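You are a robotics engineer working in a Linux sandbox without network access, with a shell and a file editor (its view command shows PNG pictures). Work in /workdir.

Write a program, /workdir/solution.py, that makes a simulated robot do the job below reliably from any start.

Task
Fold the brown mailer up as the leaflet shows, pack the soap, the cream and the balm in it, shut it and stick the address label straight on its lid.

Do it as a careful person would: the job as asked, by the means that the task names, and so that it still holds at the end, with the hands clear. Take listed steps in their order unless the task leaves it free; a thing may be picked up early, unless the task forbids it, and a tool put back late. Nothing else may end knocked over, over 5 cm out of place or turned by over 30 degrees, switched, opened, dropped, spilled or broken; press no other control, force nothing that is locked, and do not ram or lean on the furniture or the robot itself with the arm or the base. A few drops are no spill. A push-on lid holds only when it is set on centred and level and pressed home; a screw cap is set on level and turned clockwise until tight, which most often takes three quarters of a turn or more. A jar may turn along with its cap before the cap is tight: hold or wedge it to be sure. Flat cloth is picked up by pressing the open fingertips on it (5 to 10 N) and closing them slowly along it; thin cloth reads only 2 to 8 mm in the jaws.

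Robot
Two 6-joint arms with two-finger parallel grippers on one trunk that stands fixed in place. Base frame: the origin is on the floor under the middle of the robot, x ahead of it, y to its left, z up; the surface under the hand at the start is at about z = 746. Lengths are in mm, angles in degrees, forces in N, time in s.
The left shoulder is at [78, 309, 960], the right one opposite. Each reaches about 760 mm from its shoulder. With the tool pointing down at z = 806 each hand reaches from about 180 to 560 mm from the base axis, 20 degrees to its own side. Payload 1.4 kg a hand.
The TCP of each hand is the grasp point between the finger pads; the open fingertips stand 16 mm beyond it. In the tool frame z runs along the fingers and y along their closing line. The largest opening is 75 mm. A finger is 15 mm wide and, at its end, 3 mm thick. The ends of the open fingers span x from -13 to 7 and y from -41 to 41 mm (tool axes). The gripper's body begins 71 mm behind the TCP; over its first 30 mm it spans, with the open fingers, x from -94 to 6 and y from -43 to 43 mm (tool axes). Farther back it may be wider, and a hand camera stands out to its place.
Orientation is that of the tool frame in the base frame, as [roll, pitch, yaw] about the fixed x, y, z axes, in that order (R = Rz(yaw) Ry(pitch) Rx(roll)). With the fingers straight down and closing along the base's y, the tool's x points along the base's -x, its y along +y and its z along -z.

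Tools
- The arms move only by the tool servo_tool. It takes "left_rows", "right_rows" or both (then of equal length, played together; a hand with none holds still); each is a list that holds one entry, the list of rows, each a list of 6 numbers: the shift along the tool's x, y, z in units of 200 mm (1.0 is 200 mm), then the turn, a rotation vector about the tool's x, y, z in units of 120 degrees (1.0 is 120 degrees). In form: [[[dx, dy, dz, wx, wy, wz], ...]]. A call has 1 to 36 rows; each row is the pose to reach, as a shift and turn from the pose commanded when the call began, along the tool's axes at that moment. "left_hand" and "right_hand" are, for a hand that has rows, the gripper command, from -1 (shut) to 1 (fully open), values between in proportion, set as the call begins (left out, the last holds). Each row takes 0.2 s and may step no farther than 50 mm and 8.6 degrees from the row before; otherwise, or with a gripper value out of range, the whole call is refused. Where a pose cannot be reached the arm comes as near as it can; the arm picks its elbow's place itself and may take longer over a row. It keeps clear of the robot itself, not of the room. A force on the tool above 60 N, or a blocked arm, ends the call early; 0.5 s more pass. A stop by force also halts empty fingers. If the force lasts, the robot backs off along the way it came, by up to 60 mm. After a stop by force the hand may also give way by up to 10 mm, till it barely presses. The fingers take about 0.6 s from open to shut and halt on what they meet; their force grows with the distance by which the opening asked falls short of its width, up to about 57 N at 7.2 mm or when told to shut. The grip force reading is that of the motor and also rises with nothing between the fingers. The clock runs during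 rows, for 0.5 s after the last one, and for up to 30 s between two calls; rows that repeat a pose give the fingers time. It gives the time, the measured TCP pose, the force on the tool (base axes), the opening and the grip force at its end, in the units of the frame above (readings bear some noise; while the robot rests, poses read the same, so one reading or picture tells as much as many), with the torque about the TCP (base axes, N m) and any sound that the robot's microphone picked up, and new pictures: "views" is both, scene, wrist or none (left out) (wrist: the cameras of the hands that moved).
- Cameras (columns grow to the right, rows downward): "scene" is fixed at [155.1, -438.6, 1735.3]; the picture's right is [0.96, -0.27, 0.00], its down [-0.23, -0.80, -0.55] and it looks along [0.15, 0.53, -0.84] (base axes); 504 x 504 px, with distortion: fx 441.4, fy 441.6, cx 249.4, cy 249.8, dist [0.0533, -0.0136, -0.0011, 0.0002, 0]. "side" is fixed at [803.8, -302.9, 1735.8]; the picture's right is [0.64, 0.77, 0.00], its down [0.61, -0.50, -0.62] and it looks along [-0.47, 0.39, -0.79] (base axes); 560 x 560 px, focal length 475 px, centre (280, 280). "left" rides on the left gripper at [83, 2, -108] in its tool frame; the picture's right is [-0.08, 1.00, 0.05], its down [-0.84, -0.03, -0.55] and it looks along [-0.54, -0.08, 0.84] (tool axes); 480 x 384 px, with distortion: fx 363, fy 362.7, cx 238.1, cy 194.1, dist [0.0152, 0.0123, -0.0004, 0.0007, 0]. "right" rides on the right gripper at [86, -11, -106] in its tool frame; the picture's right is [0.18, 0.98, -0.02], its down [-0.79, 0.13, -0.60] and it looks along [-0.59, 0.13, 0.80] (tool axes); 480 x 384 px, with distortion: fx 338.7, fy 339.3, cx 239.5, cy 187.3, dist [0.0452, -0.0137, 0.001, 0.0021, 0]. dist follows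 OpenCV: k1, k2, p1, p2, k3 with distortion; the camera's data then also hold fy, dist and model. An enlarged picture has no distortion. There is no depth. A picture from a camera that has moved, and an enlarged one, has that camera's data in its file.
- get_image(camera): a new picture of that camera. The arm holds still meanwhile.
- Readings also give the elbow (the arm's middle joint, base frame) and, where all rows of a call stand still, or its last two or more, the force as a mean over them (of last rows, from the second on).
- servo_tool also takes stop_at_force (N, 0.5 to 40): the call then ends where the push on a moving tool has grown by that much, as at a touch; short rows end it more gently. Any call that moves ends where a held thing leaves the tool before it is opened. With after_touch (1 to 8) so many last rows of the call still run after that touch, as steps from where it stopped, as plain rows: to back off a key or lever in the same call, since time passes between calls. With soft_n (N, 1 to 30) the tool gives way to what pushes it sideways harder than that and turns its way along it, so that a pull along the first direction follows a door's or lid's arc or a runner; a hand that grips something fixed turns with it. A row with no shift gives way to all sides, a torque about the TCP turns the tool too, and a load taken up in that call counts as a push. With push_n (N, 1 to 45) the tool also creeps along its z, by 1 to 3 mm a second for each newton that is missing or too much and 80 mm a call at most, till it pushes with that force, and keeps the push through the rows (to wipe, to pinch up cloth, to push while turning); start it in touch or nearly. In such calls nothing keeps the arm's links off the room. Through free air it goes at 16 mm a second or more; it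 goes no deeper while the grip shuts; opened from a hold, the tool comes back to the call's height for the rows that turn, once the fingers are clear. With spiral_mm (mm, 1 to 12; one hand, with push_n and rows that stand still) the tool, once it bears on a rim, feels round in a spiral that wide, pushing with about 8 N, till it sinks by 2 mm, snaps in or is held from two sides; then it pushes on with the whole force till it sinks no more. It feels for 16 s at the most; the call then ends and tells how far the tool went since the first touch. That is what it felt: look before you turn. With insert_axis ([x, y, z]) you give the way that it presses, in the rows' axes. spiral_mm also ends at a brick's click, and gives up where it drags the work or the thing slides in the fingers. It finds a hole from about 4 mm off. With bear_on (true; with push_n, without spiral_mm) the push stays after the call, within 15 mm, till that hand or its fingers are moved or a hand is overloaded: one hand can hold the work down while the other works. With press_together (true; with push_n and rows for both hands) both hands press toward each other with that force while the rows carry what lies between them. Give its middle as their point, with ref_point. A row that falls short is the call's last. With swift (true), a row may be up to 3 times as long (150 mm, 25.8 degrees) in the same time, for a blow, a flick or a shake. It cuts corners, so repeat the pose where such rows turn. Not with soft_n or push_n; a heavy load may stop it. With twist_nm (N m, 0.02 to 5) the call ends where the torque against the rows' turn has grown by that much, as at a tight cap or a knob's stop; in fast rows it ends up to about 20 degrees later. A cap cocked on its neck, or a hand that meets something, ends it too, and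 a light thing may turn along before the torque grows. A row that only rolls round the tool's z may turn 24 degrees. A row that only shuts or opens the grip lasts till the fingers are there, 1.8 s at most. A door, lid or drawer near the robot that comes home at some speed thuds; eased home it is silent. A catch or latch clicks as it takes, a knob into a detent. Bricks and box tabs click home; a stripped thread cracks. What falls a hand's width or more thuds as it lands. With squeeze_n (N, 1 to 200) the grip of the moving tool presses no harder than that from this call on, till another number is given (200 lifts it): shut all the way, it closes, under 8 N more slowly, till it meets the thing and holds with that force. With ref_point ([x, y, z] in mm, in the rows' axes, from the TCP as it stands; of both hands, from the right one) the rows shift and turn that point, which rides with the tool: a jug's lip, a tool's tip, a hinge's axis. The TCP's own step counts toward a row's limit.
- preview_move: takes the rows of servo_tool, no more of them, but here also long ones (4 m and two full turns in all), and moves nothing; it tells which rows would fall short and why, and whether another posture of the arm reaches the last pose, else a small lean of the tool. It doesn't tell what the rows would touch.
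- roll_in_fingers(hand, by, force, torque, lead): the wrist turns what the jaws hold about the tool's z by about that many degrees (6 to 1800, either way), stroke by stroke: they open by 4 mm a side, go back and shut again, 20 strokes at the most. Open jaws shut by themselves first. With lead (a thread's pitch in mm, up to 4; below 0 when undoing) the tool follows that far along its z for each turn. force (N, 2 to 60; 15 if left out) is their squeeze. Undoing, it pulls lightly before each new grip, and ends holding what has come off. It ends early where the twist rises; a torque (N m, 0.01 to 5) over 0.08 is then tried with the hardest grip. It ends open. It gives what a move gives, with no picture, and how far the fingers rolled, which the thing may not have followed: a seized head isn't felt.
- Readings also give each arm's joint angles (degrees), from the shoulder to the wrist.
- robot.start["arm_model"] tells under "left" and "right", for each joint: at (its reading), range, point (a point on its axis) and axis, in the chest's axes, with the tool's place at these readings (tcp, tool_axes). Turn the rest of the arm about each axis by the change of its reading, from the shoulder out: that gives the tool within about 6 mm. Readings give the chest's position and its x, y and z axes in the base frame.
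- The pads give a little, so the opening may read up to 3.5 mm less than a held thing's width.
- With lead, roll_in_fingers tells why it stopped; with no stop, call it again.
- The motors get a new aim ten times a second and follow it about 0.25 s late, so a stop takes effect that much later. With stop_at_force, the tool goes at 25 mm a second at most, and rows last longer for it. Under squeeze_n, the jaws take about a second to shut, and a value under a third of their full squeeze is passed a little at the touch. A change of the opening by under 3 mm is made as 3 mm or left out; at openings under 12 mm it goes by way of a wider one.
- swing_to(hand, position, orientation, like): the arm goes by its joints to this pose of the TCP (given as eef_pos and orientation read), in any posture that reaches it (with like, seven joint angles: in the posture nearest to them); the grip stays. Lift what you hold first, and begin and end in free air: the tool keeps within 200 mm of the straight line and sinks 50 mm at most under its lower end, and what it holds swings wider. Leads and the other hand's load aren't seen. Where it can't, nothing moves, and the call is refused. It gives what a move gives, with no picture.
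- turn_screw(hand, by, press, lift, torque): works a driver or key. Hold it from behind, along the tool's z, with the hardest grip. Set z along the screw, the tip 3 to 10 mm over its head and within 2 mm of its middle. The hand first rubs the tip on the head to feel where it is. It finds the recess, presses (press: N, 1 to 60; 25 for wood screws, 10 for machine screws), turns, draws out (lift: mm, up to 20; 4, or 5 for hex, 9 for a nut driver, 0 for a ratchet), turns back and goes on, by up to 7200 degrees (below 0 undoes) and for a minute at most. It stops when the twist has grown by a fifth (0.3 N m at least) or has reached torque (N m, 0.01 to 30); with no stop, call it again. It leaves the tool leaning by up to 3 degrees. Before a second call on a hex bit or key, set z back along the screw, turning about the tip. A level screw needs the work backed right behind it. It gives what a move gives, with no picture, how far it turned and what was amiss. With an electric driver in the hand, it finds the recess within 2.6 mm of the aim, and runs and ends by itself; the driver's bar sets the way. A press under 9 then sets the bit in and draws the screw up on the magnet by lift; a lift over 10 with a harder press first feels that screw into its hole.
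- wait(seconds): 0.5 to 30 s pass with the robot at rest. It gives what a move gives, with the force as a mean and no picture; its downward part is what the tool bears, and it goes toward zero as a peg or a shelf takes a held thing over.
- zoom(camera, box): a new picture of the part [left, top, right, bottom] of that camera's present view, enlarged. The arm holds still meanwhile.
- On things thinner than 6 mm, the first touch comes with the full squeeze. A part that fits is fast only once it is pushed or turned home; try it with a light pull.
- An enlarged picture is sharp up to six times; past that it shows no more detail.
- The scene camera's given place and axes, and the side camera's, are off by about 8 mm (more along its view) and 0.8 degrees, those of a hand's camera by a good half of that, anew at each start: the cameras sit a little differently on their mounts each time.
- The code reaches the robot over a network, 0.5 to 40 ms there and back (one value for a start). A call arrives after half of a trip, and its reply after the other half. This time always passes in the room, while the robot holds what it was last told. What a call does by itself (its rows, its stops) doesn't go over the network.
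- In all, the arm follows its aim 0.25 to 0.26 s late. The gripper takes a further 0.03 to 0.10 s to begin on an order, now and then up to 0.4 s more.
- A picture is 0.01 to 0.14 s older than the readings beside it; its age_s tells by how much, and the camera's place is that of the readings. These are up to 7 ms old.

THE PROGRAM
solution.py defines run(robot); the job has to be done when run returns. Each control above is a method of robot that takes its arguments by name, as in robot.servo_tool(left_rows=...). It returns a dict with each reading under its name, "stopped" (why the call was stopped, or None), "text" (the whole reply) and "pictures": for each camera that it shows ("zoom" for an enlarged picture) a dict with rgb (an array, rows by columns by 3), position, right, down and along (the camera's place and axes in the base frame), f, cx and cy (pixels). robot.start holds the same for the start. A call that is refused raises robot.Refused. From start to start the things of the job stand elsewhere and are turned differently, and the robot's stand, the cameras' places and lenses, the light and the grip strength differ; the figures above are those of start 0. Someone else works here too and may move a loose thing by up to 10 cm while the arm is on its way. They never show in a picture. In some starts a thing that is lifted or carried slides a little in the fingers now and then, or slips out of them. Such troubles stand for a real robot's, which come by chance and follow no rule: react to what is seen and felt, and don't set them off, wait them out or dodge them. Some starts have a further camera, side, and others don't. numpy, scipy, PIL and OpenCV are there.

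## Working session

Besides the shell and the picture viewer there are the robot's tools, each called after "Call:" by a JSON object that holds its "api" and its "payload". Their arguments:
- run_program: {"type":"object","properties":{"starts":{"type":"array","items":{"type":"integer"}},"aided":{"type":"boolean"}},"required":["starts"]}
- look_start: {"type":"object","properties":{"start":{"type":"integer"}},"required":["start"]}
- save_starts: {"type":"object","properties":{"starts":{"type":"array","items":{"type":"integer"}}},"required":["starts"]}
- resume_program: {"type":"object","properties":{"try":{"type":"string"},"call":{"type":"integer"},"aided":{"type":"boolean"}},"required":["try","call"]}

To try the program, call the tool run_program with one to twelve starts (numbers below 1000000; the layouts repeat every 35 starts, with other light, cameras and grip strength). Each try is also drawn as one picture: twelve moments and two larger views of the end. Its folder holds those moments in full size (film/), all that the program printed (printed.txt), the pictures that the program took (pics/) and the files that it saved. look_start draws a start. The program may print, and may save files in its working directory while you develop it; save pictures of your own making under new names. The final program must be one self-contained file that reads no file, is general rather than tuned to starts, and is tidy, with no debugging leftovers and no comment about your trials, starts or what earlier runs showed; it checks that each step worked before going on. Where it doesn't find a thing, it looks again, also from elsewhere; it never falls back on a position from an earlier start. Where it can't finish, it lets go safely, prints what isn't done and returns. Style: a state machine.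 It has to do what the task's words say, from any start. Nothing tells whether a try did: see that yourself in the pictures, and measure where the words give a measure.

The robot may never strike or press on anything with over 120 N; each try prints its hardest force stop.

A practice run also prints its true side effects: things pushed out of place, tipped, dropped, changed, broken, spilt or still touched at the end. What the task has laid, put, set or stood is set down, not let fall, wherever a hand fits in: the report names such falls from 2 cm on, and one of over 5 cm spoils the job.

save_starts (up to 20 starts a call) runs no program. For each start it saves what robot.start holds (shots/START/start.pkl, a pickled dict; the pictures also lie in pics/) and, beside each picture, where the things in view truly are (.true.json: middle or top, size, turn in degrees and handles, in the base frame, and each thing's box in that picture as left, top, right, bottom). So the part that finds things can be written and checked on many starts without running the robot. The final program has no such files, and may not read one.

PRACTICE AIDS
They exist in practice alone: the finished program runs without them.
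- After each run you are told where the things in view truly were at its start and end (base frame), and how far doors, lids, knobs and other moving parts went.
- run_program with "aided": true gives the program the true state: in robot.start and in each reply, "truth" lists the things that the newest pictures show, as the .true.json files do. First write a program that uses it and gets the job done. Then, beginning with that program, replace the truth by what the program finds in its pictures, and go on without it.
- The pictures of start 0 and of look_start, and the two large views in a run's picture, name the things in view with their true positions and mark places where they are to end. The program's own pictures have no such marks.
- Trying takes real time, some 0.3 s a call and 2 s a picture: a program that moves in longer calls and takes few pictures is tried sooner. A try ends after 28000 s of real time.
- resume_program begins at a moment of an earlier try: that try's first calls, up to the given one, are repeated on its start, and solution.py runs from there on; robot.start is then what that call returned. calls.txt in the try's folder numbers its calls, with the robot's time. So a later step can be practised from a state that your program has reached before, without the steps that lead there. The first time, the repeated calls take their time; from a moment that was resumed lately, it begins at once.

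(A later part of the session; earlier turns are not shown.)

```bash
cd /workdir && wc -l src/*.py && cat src/b_card.py
```

```text
   164 src/a_kin.py
   312 src/b_card.py
   347 src/c_rig.py
   140 src/d_plan.py
   172 src/e_survey.py
   235 src/f_moves.py
   204 src/g_sight.py
   206 src/h_walls.py
   162 src/i_sides.py
    56 src/j_pack.py
   151 src/k_lid.py
   102 src/m_label.py
   225 src/n_job.py
   147 src/z_dev.py
  2623 total
from a_kin import *  # DEV


# ---------------------------------------------------------------- the mailer's shape
# Mailer frame: origin on the table under the middle of the bottom, x toward the lid,
# y to the left, z up. Lengths are those of the die cut.

THICK = 3.0
MID = THICK / 2
DEPTH, WIDTH, HEIGHT = 56.5, 98.3, 63.0
LID_AT, TUCK_AT, TUCK_END = 119.4, 227.8, 284.4
EAR_AT, EAR_END = 95.0, 147.5
TOP_AT, INNER_AT, INNER_END = 161.4, 168.1, 229.5
WING_AT, WING_END = 86.7, 141.1
SIGN = {"left": 1, "right": -1}


class Panel:
    """A stiff part of the blank. Its rim lists (x, y, cut): cut marks the edge to the next corner."""

    def __init__(self, parent, point, axis, rim, holes=()):
        self.parent, self.point, self.axis = parent, vec(*point, MID), np.array(axis, float)
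        self.outline = np.array([c[:2] for c in rim], float)
        places, normals = [], []
        for loop, way in [(rim, 1)] + [(hole, -1) for hole in holes]:
            xy = np.array([c[:2] for c in loop], float)
            nxt = np.roll(xy, -1, 0)
            way *= np.sign((xy[:, 0] * nxt[:, 1] - xy[:, 1] * nxt[:, 0]).sum())
            for a, b, corner in zip(xy, nxt, loop):
                length = np.linalg.norm(b - a)
                count = max(1, int((length - 3) / 4))
                if corner[2] and length > 4:
                    for s in (np.arange(count) - (count - 1) / 2) * 4 / length + 0.5:
                        places.append([*(a + s * (b - a)), MID])
                        normals.append(way * vec(b[1] - a[1], a[0] - b[0], 0) / length)
        self.places, self.normals = np.reshape(places, (-1, 3)), np.reshape(normals, (-1, 3))
        self.corner = self.outline.min(0) - 2
        cover = np.ones((np.ptp(self.outline, axis=0)[::-1] + 5).astype(int), np.uint8)
        cv2.fillPoly(cover, [np.round((self.outline - self.corner) * 8).astype(np.int32)], 0, shift=3)
        self.beside = ndimage.distance_transform_edt(cover) - ndimage.distance_transform_edt(1 - cover)

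    def outside(self, xy):
        """How far points in the panel's plane lie beyond its rim; negative within."""
        within = np.clip(xy - self.corner, 0, np.array(self.beside.shape[::-1]) - 1)
        i = np.round(within).astype(int)
        return self.beside[i[..., 1], i[..., 0]] + np.linalg.norm(xy - self.corner - within, axis=-1)

    def covers(self, xy):
        return self.outside(xy) < 0


def die_cut():
    def both(half):
        back = [(x, -y, half[i - 1][2] if i else 0) for i, (x, y, _) in enumerate(half)]
        return half + back[::-1]

    slots = [[(a * 17.7, b * 89.6, 1), (a * 41.3, b * 89.6, 1), (a * 41.3, b * 94.1, 1), (a * 17.7, b * 94.1, 1)]
             for a in (1, -1) for b in (1, -1)]
    panels = {
        "bottom": Panel(None, (-DEPTH, 0), -EY, both([(-DEPTH, WIDTH, 0), (DEPTH, WIDTH, 0)]), slots),
        "front": Panel(None, (-DEPTH, 0), EY, both(
            [(-DEPTH, 95.7, 0), (-119.1, 95.7, 1), (-119.1, 11, 1), (-113.6, 9.5, 1), (-109.6, 5.5, 1),
             (-108.1, 0.1, 1)])),
        "back": Panel("bottom", (DEPTH, 0), -EY, both([(DEPTH, 95.7, 0), (LID_AT, 95.7, 0)])),
        "lid": Panel("back", (LID_AT, 0), -EY, both(
            [(LID_AT, 87.7, 0), (220.7, 87.7, 1), (228.4, 87.7, 1), (228.4, 82.7, 0)])),
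        "tuck": Panel("lid", (TUCK_AT, 0), -EY, both(
            [(TUCK_AT, 82.7, 1), (264.4, 82.7, 1), (272.1, 81.2, 1), (278.5, 76.8, 1), (282.9, 70.4, 1),
             (TUCK_END, 62.7, 1)])),
    }
    ear = [(59.4, EAR_AT, 1), (59.4, 144, 1), (62.6, EAR_END, 1), (101.3, EAR_END, 1), (115.1, 122.8, 1),
           (116.9, EAR_AT, 0)]
    for side, s in SIGN.items():
        for name, parent, at, rim in (
            ("outer", "bottom", WIDTH, [(-56.5, WIDTH, 1), (-57.7, 104, 1), (-57.7, 162.2, 0), (57.7, 162.2, 1),
                                        (57.7, 104, 1), (56.5, WIDTH, 0)]),
            ("top", side + " outer", TOP_AT, [(-53.7, TOP_AT, 1), (-53.6, INNER_AT, 0), (53.6, INNER_AT, 1),
                                              (53.7, TOP_AT, 0)]),
            ("inner", side + " top", INNER_AT, [
                (-53.6, INNER_AT, 1), (-50.7, INNER_END, 1), (-40.5, INNER_END, 0), (-38.5, 232.5, 0),
                (-20.5, 232.5, 0), (-18.5, INNER_END, 1), (18.5, INNER_END, 0), (20.5, 232.5, 0), (38.5, 232.5, 0),
                (40.5, INNER_END, 1), (50.7, INNER_END, 1), (53.6, INNER_AT, 0)]),
            ("front ear", "front", EAR_AT, [(-x, y, cut) for x, y, cut in ear]),
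            ("back ear", "back", EAR_AT, ear),
            ("wing", "lid", WING_AT, [(121.4, WING_AT, 1), (123.9, 98, 1), (130.6, 110, 1), (141.2, 122.2, 1),
                                      (153.7, 132.2, 1), (167.9, WING_END, 1), (202.9, WING_END, 1),
                                      (221.2, WING_AT, 0)]),
        ):
            panels[f"{side} {name}"] = Panel(parent, (0, s * at), s * EX, [(x, s * y, cut) for x, y, cut in rim])
    return panels


PANELS = die_cut()


def folded(angles):
    """Pose of each panel in the mailer frame. Bottom and front wall both swing up from the table, about one crease."""
    poses = {}
    for name, p in PANELS.items():
        poses[name] = poses.get(p.parent, np.eye(4)) @ hinge(p.point, p.axis, angles.get(name, 0.0))
    return poses


def cut_edges(angles):
    """Points along all cut edges with their outward normals and their panels' normals."""
    poses = folded(angles)
    places = np.vstack([apply(poses[n], p.places) for n, p in PANELS.items()])
    normals = np.vstack([p.normals @ poses[n][:3, :3].T for n, p in PANELS.items()])
    faces = np.vstack([np.tile(poses[n][:3, 2], (len(p.places), 1)) for n, p in PANELS.items()])
    return places, normals, faces


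EDGE_OWNER = np.concatenate([[n] * len(p.places) for n, p in PANELS.items()])


def in_sight(angles, places, owners, eye):
    """Which points no other panel hides from the eye."""
    seen = np.ones(len(places), bool)
    for name, t in folded(angles).items():
        back = inv(t)
        a, b = apply(back, places), apply(back, eye)
        s = (MID - a[:, 2]) / (b[2] - a[:, 2] + 1e-9)
        cross = a + s[:, None] * (b - a)
        seen &= ~((s > 0) & (s < 1) & (np.abs(a[:, 2] - MID) > MID + 0.2) & (owners != name)
                  & PANELS[name].covers(cross[:, :2]))
    return seen


# ---------------------------------------------------------------- pictures

class View:
    """A picture with its camera."""

    def __init__(self, picture):
        self.rgb = np.asarray(picture["rgb"], np.uint8)
        axes = np.c_[picture["right"], picture["down"], picture["along"]]
        self.pose = frame(Rotation.from_matrix(axes).as_matrix(), picture["position"])
        self.f = vec(picture["f"], picture.get("fy", picture["f"]))
        self.centre = vec(picture["cx"], picture["cy"]) - 0.5
        self.dist = np.array(picture.get("dist", np.zeros(5)), float)
        log = np.log(self.rgb.astype(np.float32) + 6)
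        self.layers = np.dstack([np.log(self.rgb.astype(np.float32) @ np.float32([0.3, 0.59, 0.11]) + 6),
                                 log[..., 0] - log[..., 1], log[..., 1] - log[..., 2]])
        self.free = np.ones(self.rgb.shape[:2], np.float32)

    def distort(self, xy):
        k1, k2, p1, p2, k3 = self.dist
        x, y = xy[..., 0], xy[..., 1]
        r2 = np.minimum(x * x + y * y, 1.5)
        s = 1 + r2 * (k1 + r2 * (k2 + r2 * k3))
        return np.stack([x * s + 2 * p1 * x * y + p2 * (r2 + 2 * x * x),
                         y * s + p1 * (r2 + 2 * y * y) + 2 * p2 * x * y], -1)

    def project(self, pts, pose):
        c = apply(inv(pose), pts)
        xy = np.clip(c[..., :2] / np.maximum(c[..., 2:], 1e-3), -4, 4)
        return self.distort(xy) * self.f + self.centre

    def rays(self, px, pose):
        seen = (np.asarray(px, float) - self.centre) / self.f
        xy = seen.copy()
        for _ in range(5):
            xy += seen - self.distort(xy)
        return np.concatenate([xy, np.ones_like(xy[..., :1])], -1) @ pose[:3, :3].T

    def on_plane(self, px, pose, z):
        d = self.rays(px, pose)
        return pose[:3, 3] + d * (z - pose[2, 3]) / d[..., 2:]


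def sample(image, px):
    """The image's values at these pixels; zero outside."""
    flat = np.ascontiguousarray(px, np.float32).reshape(-1, px.shape[-2], 2)
    out = cv2.remap(image, flat, None, cv2.INTER_LINEAR, borderMode=cv2.BORDER_CONSTANT)
    return out.reshape(px.shape[:-1] + image.shape[2:])


def plan_grid(low, high, step, z):
    x, y = np.meshgrid(np.arange(low[0], high[0], step), np.arange(low[1], high[1], step))
    return np.dstack([x, y, np.full_like(x, z)])


def placed(x, y, yaw, z=0.0):
    return frame(rot(EZ, yaw), (x, y, z))


def search_blank(view, pose, reach, yaws, step):
    """Best place of the flat blank on the plane z = 0, within reach of the origin, and its score."""
    half = np.ceil((300 + np.asarray(reach)) / step) * step
    px = view.project(plan_grid(-half, half + 1, step, THICK), pose)
    coarse = max(0.5, 0.4 * step * view.f[0] / np.linalg.norm(pose[:3, 3]))
    valid = cv2.erode((sample(view.free, px) > 0.99).astype(np.float32), np.ones((5, 5)))
    red = cv2.GaussianBlur(sample(cv2.GaussianBlur(view.layers[..., 1], (0, 0), coarse), px), (0, 0), 1.0)
    slope = np.dstack(np.gradient(red)[::-1])
    slope *= (valid / (np.linalg.norm(slope, axis=2) + 0.02))[..., None]
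    dark = cv2.morphologyEx(view.layers[..., 0], cv2.MORPH_BLACKHAT, np.ones((7, 7)))
    dark = sample(cv2.GaussianBlur(np.clip(dark - 0.1, 0, 0.4), (0, 0), coarse), px) * valid
    dark = cv2.GaussianBlur(dark, (0, 0), 1.0) - cv2.GaussianBlur(dark, (0, 0), 4.0)
    field = np.dstack([slope, 5 * dark]).astype(np.float32)
    places, normals, _ = cut_edges({})
    size = int(np.ceil(300 / step))
    best = (-1.0, None)
    for yaw in yaws:
        r = rot(EZ, yaw)
        p, n = places @ r.T, normals @ r.T
        facing = (n * unit(pose[:3, 3] - p)).sum(1) > 0.1
        stencil = np.zeros((2 * size + 1, 2 * size + 1, 3), np.float32)
        i = np.round(p[:, :2] / step).astype(int) + size
        np.add.at(stencil, (i[:, 1], i[:, 0]), np.c_[-n[:, :2], facing])
        _, score, _, at = cv2.minMaxLoc(cv2.matchTemplate(field, stencil, cv2.TM_CCORR))
        if score > best[0]:
            best = (score, placed(*((np.array(at) + size) * step - half), yaw))
    return best[1], best[0]


def profiles(view, px, across, reach):
    """The picture's layers along short lines through px, and whether each line is unobstructed."""
    offsets = np.arange(-reach, reach + 0.1, 0.5)
    line = px[:, None] + offsets[None, :, None] * across[:, None]
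    along = across[:, None, ::-1] * vec(1, -1)
    values = sum(sample(view.layers, line + k * along) for k in (-1.5, 0, 1.5)) / 3
    return offsets, values, sample(view.free, line) > 0.99


def peaks(offsets, score, spread):
    """Sub-pixel place and height of the best peak in each row, nearer ones preferred."""
    top = (score >= np.roll(score, 1, 1)) & (score > np.roll(score, -1, 1))
    i = np.argmax(np.where(top, np.minimum(score, 2.5) * np.exp(-0.5 * (offsets / spread) ** 2), 0), 1)
    i = np.clip(i, 1, len(offsets) - 2)
    a, b, c = (score[np.arange(len(i)), i + k] for k in (-1, 0, 1))
    shift = np.clip(0.5 * (a - c) / np.minimum(a - 2 * b + c, -1e-9), -1, 1)
    return offsets[i] + 0.5 * shift, np.where(top[np.arange(len(i)), i] & (np.minimum(a, c) > 0), b, 0)


def match_edges(view, pose, angles, spread, only=None):
    """Look for the mailer's cut edges near where they should show.

    Returns the edge points used, how far off their panel's middle plane each is taken,
    the search directions, the found pixels and a weight for each.
    """
    places, normals, faces = cut_edges(angles)
    sight = unit(pose[:3, 3] - places)
    side = np.sign((faces * sight).sum(1))
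    px = view.project(places, pose)
    along = view.project(places + np.cross(faces, normals), pose) - px
    across = unit(along[:, ::-1] * vec(1, -1) + 1e-9)
    across *= np.sign(((view.project(places + normals, pose) - px) * across).sum(1))[:, None]
    width = np.abs(((view.project(places + THICK * faces, pose) - px) * across).sum(1))
    dark = ((normals * sight).sum(1) > 0) & (width > 0.5)
    lift = np.where(dark, 0, side * MID)
    px = view.project(places + lift[:, None] * faces, pose)
    use = (sample(view.free, px) > 0.99) & in_sight(angles, places, EDGE_OWNER, pose[:3, 3])
    use &= ~crowded(angles, places + 2.6 * normals)
    if only is not None:
        use &= np.isin(EDGE_OWNER, only)
    index = np.flatnonzero(use)
    if not len(index):
        return index, lift[index], across[index], px[index], lift[index]
    px, across, width, dark = px[index], across[index], width[index], dark[index]
    margin = 0.5 * width.max() + 3
    offsets, values, free = profiles(view, px, across, np.ceil(2.5 * spread + margin))
    light = ndimage.gaussian_filter1d(values[..., 0], 1.2, axis=1)
    rise = np.gradient(light, axis=1)
    rows, cols = np.arange(len(px))[:, None], np.arange(len(offsets))[None]
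    k = np.maximum(np.round(width), 2).astype(int)[:, None]
    before, after = -rise[rows, np.maximum(cols - k, 0)], rise[rows, np.minimum(cols + k, cols.max())]
    ridge = np.where(np.minimum(before, after) > 0, np.sqrt(np.abs(before * after)), 0) / 0.04
    step = -ndimage.gaussian_filter1d(values[..., 1], 2.5, axis=1, order=1) / 0.009
    score = np.where(dark[:, None], ridge, step) * ndimage.minimum_filter1d(free, 13, axis=1)
    score[:, np.abs(offsets) > 2.5 * spread + 0.6] = 0
    offset, height = peaks(offsets, score, spread)
    weight = np.clip(height - 0.4, 0, 1) * np.where(dark, 1.0, 0.5)
    return index, lift[index], across, px + offset[:, None] * across, weight


def crowded(angles, points):
    """Which points lie within some panel: an edge so close to another is no clear feature."""
    hit = np.zeros(len(points), bool)
    for name, t in folded(angles).items():
        p = apply(inv(t), points)
        hit |= (np.abs(p[:, 2] - MID) < MID) & PANELS[name].covers(p[:, :2]) & (EDGE_OWNER != name)
    return hit


def refine(x, sigma, measure, spreads):
    """Robust Gauss-Newton fit. measure(x, spread) gives a residual function and weights."""
    x0, x = np.array(x, float), np.array(x, float)
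    prior = 1 / np.asarray(sigma, float) ** 2
    for spread in spreads:
        residual, weight = measure(x, spread)
        r = residual(x)
        jac = np.stack([(residual(x + d) - r) / 0.02 for d in 0.02 * np.eye(len(x))], 1)
        step = np.zeros(len(x))
        for _ in range(6):
            w = weight / (1 + ((r + jac @ step) / (0.4 * spread)) ** 2) / (0.5 * spread) ** 2
            info = jac.T @ (jac * w[:, None])
            step = -np.linalg.solve(info + np.diag(prior), jac.T @ (w * r) + prior * (x - x0))
        x += step
    return x, info, residual(x), weight


def fit_camera(view, pose, angles, sigma, spreads, only=None):
    """The camera's pose in the mailer frame, with its information matrix and the edges' agreement."""
    def measure(x, spread):
        index, lift, across, found, weight = match_edges(view, nudge(pose, x), angles, spread, only)
        places, _, faces = cut_edges(angles)
        pts = places[index] + lift[:, None] * faces[index]
        return (lambda y: ((view.project(pts, nudge(pose, y)) - found) * across).sum(1)), weight

    x, info, r, weight = refine(np.zeros(6), sigma, measure, spreads)
    good = int(((np.abs(r) < 1.2) & (weight > 0.1)).sum())
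    return nudge(pose, x), info, good, good / max(len(r), 1)
```

```bash
cd /workdir && cat src/g_sight.py && cat tools/looks.py && cat tools/data.py
```

```text
from f_moves import *  # DEV


# ---------------------------------------------------------------- finding things
# Colours are taken relative to the blank's brown, which cancels each camera's cast.

BOARD, CARTON_HEIGHT, FEEDER_HEIGHT = 6.0, 18.5, 75.0
CARTONS = {"cream": vec(97, 30), "balm": vec(70, 22), "soap": vec(82, 48)}
LABEL = vec(57, 38, 0)
CORNERS = np.array([(x, y, z) for x in (1, -1) for y in (1, -1) for z in (1, -1)], float)


def corners(block):
    return apply(block.place, CORNERS * block.half)


def coloured(view, tint, name, brightness=0.25):
    """The pixels that have this thing's colour."""
    light, red, yellow = np.moveaxis(cv2.GaussianBlur(view.layers, (0, 0), 0.7) - tint, -1, 0)
    mask = {"soap": (red < -0.35) & (yellow > -0.18), "cream": (yellow < -0.42) & (red < -0.22), "balm": red > 0.13,
            "paper": (light > brightness) & (yellow < -0.1) & (np.abs(red + 0.16) < 0.1)}[name]
    return (mask & (view.free > 0.99)).astype(np.uint8)


def patches(mask, link):
    """Convex outlines of the largest patches in a mask; gaps up to link pixels are bridged."""
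    count, labels = cv2.connectedComponents(cv2.dilate(mask, np.ones((link, link))))
    sizes = np.bincount(labels[mask > 0], minlength=count)
    return [cv2.convexHull(np.argwhere((labels == i) & (mask > 0))[:, ::-1].astype(np.float32))[:, 0]
            for i in np.argsort(-sizes)[:3] if sizes[i] > 60]


def white_patches(view, tint, link):
    """Outlines of white patches, the brightest first."""
    for brightness in (0.6, 0.42, 0.25, 0.1):
        yield from patches(cv2.morphologyEx(coloured(view, tint, "paper", brightness), cv2.MORPH_OPEN, np.ones((3, 3))), link)


def fit_carton(view, tint, name):
    """The carton whose outline matches a patch of its colour, if one shows whole."""
    clear = cv2.erode(view.free, np.ones((5, 5)), borderValue=0)
    ways = np.array([polar(1, a) for a in range(0, 360, 10)]).T

    def carton(x):
        return Block(placed(*x[:3], BOARD + CARTON_HEIGHT / 2), vec(*x[3:], CARTON_HEIGHT) / 2)

    for hull in patches(coloured(view, tint, name), 9):
        if sample(clear, hull).min() < 0.99:
            continue
        flat = view.on_plane(hull, view.pose, BOARD + CARTON_HEIGHT / 2)
        middle, size, yaw = cv2.minAreaRect(flat[:, :2].astype(np.float32))
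        reach = (hull @ ways).max(0) + 1.3
        fit = least_squares(lambda x: (view.project(corners(carton(x)), view.pose) @ ways).max(0) - reach,
                            np.r_[middle, yaw + 90 * (size[1] > size[0]), CARTONS[name]], loss="soft_l1", max_nfev=30)
        if (np.abs(fit.x[3:] - CARTONS[name]) < 3 + 0.15 * CARTONS[name]).all() and fit.fun.std() < 2:
            return carton(fit.x)
    return None


def fit_board(view, cartons):
    """The board under the cartons: the rectangle round them that stands out best from the table."""
    free = view.free.copy()
    for carton in cartons:
        cv2.fillConvexPoly(free, cv2.convexHull(view.project(corners(carton), view.pose).astype(np.int32)), 0)
    free, red = cv2.erode(free, np.ones((11, 11)), borderValue=0), cv2.GaussianBlur(view.layers[..., 1], (0, 0), 1.5)
    middle, steps = np.mean([c.place[:2, 3] for c in cartons], 0), np.arange(-200, 201, 2.0)

    def span(yaw, length, width):
        px = view.project(apply(placed(*middle, yaw), plan_grid((-200, -width / 3), (201, width / 3), 2, BOARD)), view.pose)
        rise = (np.clip(np.gradient(sample(red, px), axis=1), -0.02, 0.02) * (sample(free, px) > 0.99)).sum(0)
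        size, centre = steps - steps[:, None], (steps + steps[:, None]) / 2
        score = rise[:, None] - rise - 0.1 * ((size / length - 1) / 0.09) ** 4 - 0.1 * (centre / 60) ** 2
        score -= 10 * sum(np.abs((c.place[:2, 3] - middle) @ polar(1, yaw) - centre) > size / 2 - 10 for c in cartons)
        return score.max(), centre.flat[score.argmax()], size.flat[score.argmax()] / 2

    fits = {yaw: np.array([span(yaw, 272, 150), span(yaw + 90, 150, 272)]).T for yaw in range(0, 180, 2)}
    yaw = max(fits, key=lambda k: fits[k][0].sum())
    return Block(placed(*middle, yaw) @ frame(p=(*fits[yaw][1], 0)), vec(*fits[yaw][2], BOARD - 4))


def label_rim():
    """Points along the label's edges and their outward normals, in the label's frame."""
    parts = [(LABEL * (n + k * np.cross(EZ, n)), n) for n in (EX, -EX, EY, -EY) for k in np.linspace(-0.85, 0.85, 18)]
    return map(np.array, zip(*parts))


def fit_label(view, tint, height):
    """The label's place, if it shows lying at about this height."""
    points, normals = label_rim()
    for hull in white_patches(view, tint, 3):
        middle, size, yaw = cv2.minAreaRect(view.on_plane(hull, view.pose, height)[:, :2].astype(np.float32))
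        if np.abs(np.sort(size) - 2 * LABEL[1::-1] - 4).max() > 20:
            continue
        place = placed(*middle, wrap(yaw + 90 * (size[1] > size[0]), 180), height)

        def measure(x, spread):
            px, outside = (view.project(apply(place @ placed(*x), p), view.pose) for p in (points, points + normals))
            across = unit(outside - px)
            offsets, values, free = profiles(view, px, across, np.ceil(2.5 * spread + 3))
            white = np.exp(values[..., 0] - tint[0]) - 2 * values[..., 2]
            fall = -ndimage.gaussian_filter1d(white, 1.5, axis=1, order=1) * ndimage.minimum_filter1d(free, 9, axis=1)
            offset, strength = peaks(offsets, fall / 0.06, spread)
            found = px + offset[:, None] * across
            return (lambda y: ((view.project(apply(place @ placed(*y), points), view.pose) - found) * across).sum(1),
                    np.clip(strength - 0.4, 0, 1))

        x, _, misfit, weight = refine(np.zeros(4), (20, 20, 15, 2), measure, (10, 7, 5, 3, 2, 1.5))
        if ((np.abs(misfit) < 2) & (weight > 0)).mean() > 0.65:
            return Block(place @ placed(*x), LABEL)
    return None


def fit_leaflet(view, tint, beyond):
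    """A block for the leaflet's stand: its foot is the near edge of a large white patch."""
    clear = cv2.erode(view.free, np.ones((5, 5)), borderValue=0)
    for hull in white_patches(view, tint, 7):
        rim = np.vstack([np.linspace(a, b, 2 + int(np.linalg.norm(b - a) / 3)) for a, b in zip(hull, np.roll(hull, 1, 0))])
        rim = view.on_plane(rim[(view.rays(rim, view.pose)[:, 2] < -0.2) & (sample(clear, rim) > 0.99)], view.pose, 0)
        if cv2.contourArea(hull) < 8000 or not len(rim) or rim[:, 0].min() < beyond:
            continue
        turned = {yaw: rim @ rot(EZ, yaw) for yaw in range(-24, 25)}
        feet = {yaw: p[p[:, 0] < p[:, 0].min() + 5] for yaw, p in turned.items()}
        lengths = {yaw: 8 * len(np.unique(foot[:, 1] // 8)) for yaw, foot in feet.items()}
        yaw = max(lengths, key=lengths.get)
        if lengths[yaw] > 140:
            return Block(placed(0, 0, yaw) @ frame(p=feet[yaw].mean(0) + 98 * EX), vec(100, 300, 220))
    return None


class Looker(Mover):
    """Finds things with the hands' cameras, from one viewpoint after another."""

    def views(self, hand, spots):
        """Pictures of each (points, way toward the camera, distance) that the hand can look at."""
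        for points, way, distance in spots:
            try:
                view = self.peer(hand, self.lookout(hand, points, vec(*way), distance))
            except Failure as trouble:
                note("no view:", trouble)  # TRACE
                continue
            yield view

    def beside(self, side):
        """Spots that cover the table on one side of the mailer."""
        x, y = self.place[:2, 3]
        return [(CORNERS * (110, 110, 0) + ((x + 420) / 2 + dx, 0.6 * y + SIGN[side] * dy, 20), (-0.15 - dx / 400, 0, 1), 440)
                for dx, dy in ((0, 390), (90, 330), (-80, 470), (80, 500), (-80, 300), (0, 560), (150, 420), (0, 220))]

    def around(self, block, distance):
        """Spots for a close look at a thing, and for wider ones in case it has been moved."""
        return [(corners(block) + (dx, dy, 0), (-0.15, -dy / 300, 1), k * distance)
                for dx, dy, k in ((0, 0, 1), (0, 0, 1.6), (50, 60, 1.6), (-50, -60, 1.6))]

    def find_cartons(self, names, spots):
        missing = set(names)
        for view in self.views("left", spots):
            for name in set(CARTONS) - set(self.packed):
                carton = fit_carton(view, self.arms["left"].tint, name)
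                if carton:
                    self.obstacles[name] = carton
                    missing.discard(name)
                    check(self, name, carton)  # TRACE
            if not missing:
                return
        raise Failure(f"the {' and the '.join(sorted(missing))} cannot be found")

    def find_board(self):
        cartons = [self.obstacles[name] for name in CARTONS]
        whole = Block(frame(p=np.mean([c.place[:3, 3] for c in cartons], 0)), vec(120, 120, 0))
        view = next(self.views("left", self.around(whole, 440)), None) or self.rig.picture("left")
        self.obstacles["board"] = fit_board(view, cartons)
        check(self, "order board", self.obstacles["board"])  # TRACE

    def find_label(self, spots):
        for view in self.views("right", spots):
            label = fit_label(view, self.arms["right"].tint, FEEDER_HEIGHT)
            if label:
                self.label = self.obstacles["label"] = label
                self.obstacles["feeder"] = Block(label.place @ frame(p=(28, 0, -40)), vec(58, 60, 37))
                self.obstacles["right"] = Block(placed(400, label.place[1, 3] - 430, 0), vec(400, 300, 85))
                check(self, "address label", label)  # TRACE
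                return
        raise Failure("the label cannot be found")

    def find_leaflet(self, hand):
        rear = apply(self.place, cut_edges({})[0])[:, 0].max()
        middle = vec(max(rear, 620), self.place[1, 3] / 2, 0)
        spots = [(middle + CORNERS * (50, 170, 0) + (dx, dy, 0), (-1, 0.3 * SIGN[hand], 1.3), 480)
                 for dx, dy in ((80, 0), (140, 0), (80, -120), (80, 120))]
        for view in self.views(hand, spots):
            leaflet = fit_leaflet(view, self.arms[hand].tint, rear - 90)
            if leaflet:
                self.obstacles["leaflet"] = leaflet
                note("leaflet", apply(leaflet.place, (-100, 0, 0)), heading_of(leaflet.place), "rear", rear)  # TRACE
                return
        raise Failure("the leaflet cannot be found")

    def look(self, hand=None, *panels):
        """Measure the mailer's place and folds. The free hand, if there is one, gets a good view of these panels."""
        rims = [apply(self.panel(n), np.pad(PANELS[n].outline, ((0, 0), (0, 1)))) for n in ("bottom", "front", *panels)]
        if hand:
            ways = [self.place[:3, :3] @ (x, SIGN[hand] * y, 1) for x, y in ((-0.5, 0.7), (-0.5, 0), (0.2, 0.7))]
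            next(self.views(hand, [(np.vstack(rims), way, 330) for way in ways]), None)
        true_look(self, hand, panels)  # TRACE
"""logged looks: prior angles, truth and pictures"""
import sys; sys.path.insert(0,'/workdir/tools')
from data import *
def truth_angles(e):
    DEV['truth']=e['reply'].get('truth'); return true_angles()
def looks(run):
    L=load(run); job=job_of(run,1 if len(glob.glob(f'/workdir/runs/{run}/ck_*'))>1 else 0); out=[]
    for i,e in enumerate(L):
        if 'look' not in e: continue
        prior,seen,p,first,hand,panels=e['look']
        es=[x for x in L[max(0,i-20):i+1] if x['n']>=first and x['reply'].get('pictures')]
        out.append(dict(n=e['n'],prior={**dict.fromkeys(PANELS,0.),**prior},seen=seen,place=p,guess=es[0]['place'],hand=hand,panels=panels,es=es,extra=e.get('extra'),job=job,run=run))
    return out
def views_of(k):
    vs={}
    for e in k['es']:
        c,v=view_of(k['job'],e); vs[c]=v
    return vs
"""offline access to logged pictures with the program's own classes"""
import sys,pickle,os,glob,numpy as np,json,time
sys.path.insert(0,'/workdir/tools')
from sheet import sheet
src='\n'.join(l for f in sorted(glob.glob('/workdir/src/[a-z]_*.py')) for l in open(f).read().split('\n') if not l.endswith('# DEV'))
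open('/tmp/all.py','w').write(src); G={'__name__':'sol','CHECKPOINT':''}; exec(compile(src,'/tmp/all.py','exec'),G)
globals().update({k:v for k,v in G.items() if k!='__name__'}); thaw=G['_thaw']
def load(run): return pickle.load(open(glob.glob(f'/workdir/runs/{run}')[0]+'/log.pkl','rb'))
def job_of(run,k=0,cls='Labeller'):
    f=sorted(glob.glob(f'/workdir/runs/{run}/ck_*.pkl'),key=lambda f:int(f.split('_')[-1][:-4]))[k]
    c=G.get('Job',G[cls]); job=c.__new__(c); job.__dict__.update(thaw(pickle.load(open(f,'rb'))[1])); job.arms=job.rig.arms; return job
def view_of(job,e):
    for h,a in job.arms.items(): a.q,a.slack,a.opening=e['q'][h]
    (c,p),=e['reply']['pictures'].items()
    if c in HANDS: return c,job.arms[c].view(p)
    v=View(p); c=min(e['fixed'],key=lambda k:np.linalg.norm(e['fixed'][k][:2,3]-v.pose[:2,3])); v.pose=job.rig.fixed[c].pose; return c,v
def pics(L): return [e for e in L if e['reply'].get('pictures')]
def all_truth(L):
    T={}
    for e in L:
        for t in e['reply'].get('truth',[]): T.setdefault(t['name'],t)
    return T
def work_from_true(job,T):
    m=T['brown mailer']; return job.place@inv(placed(*m['centre'][:2],m['yaw']+90,m['centre'][2]-1.5))
```

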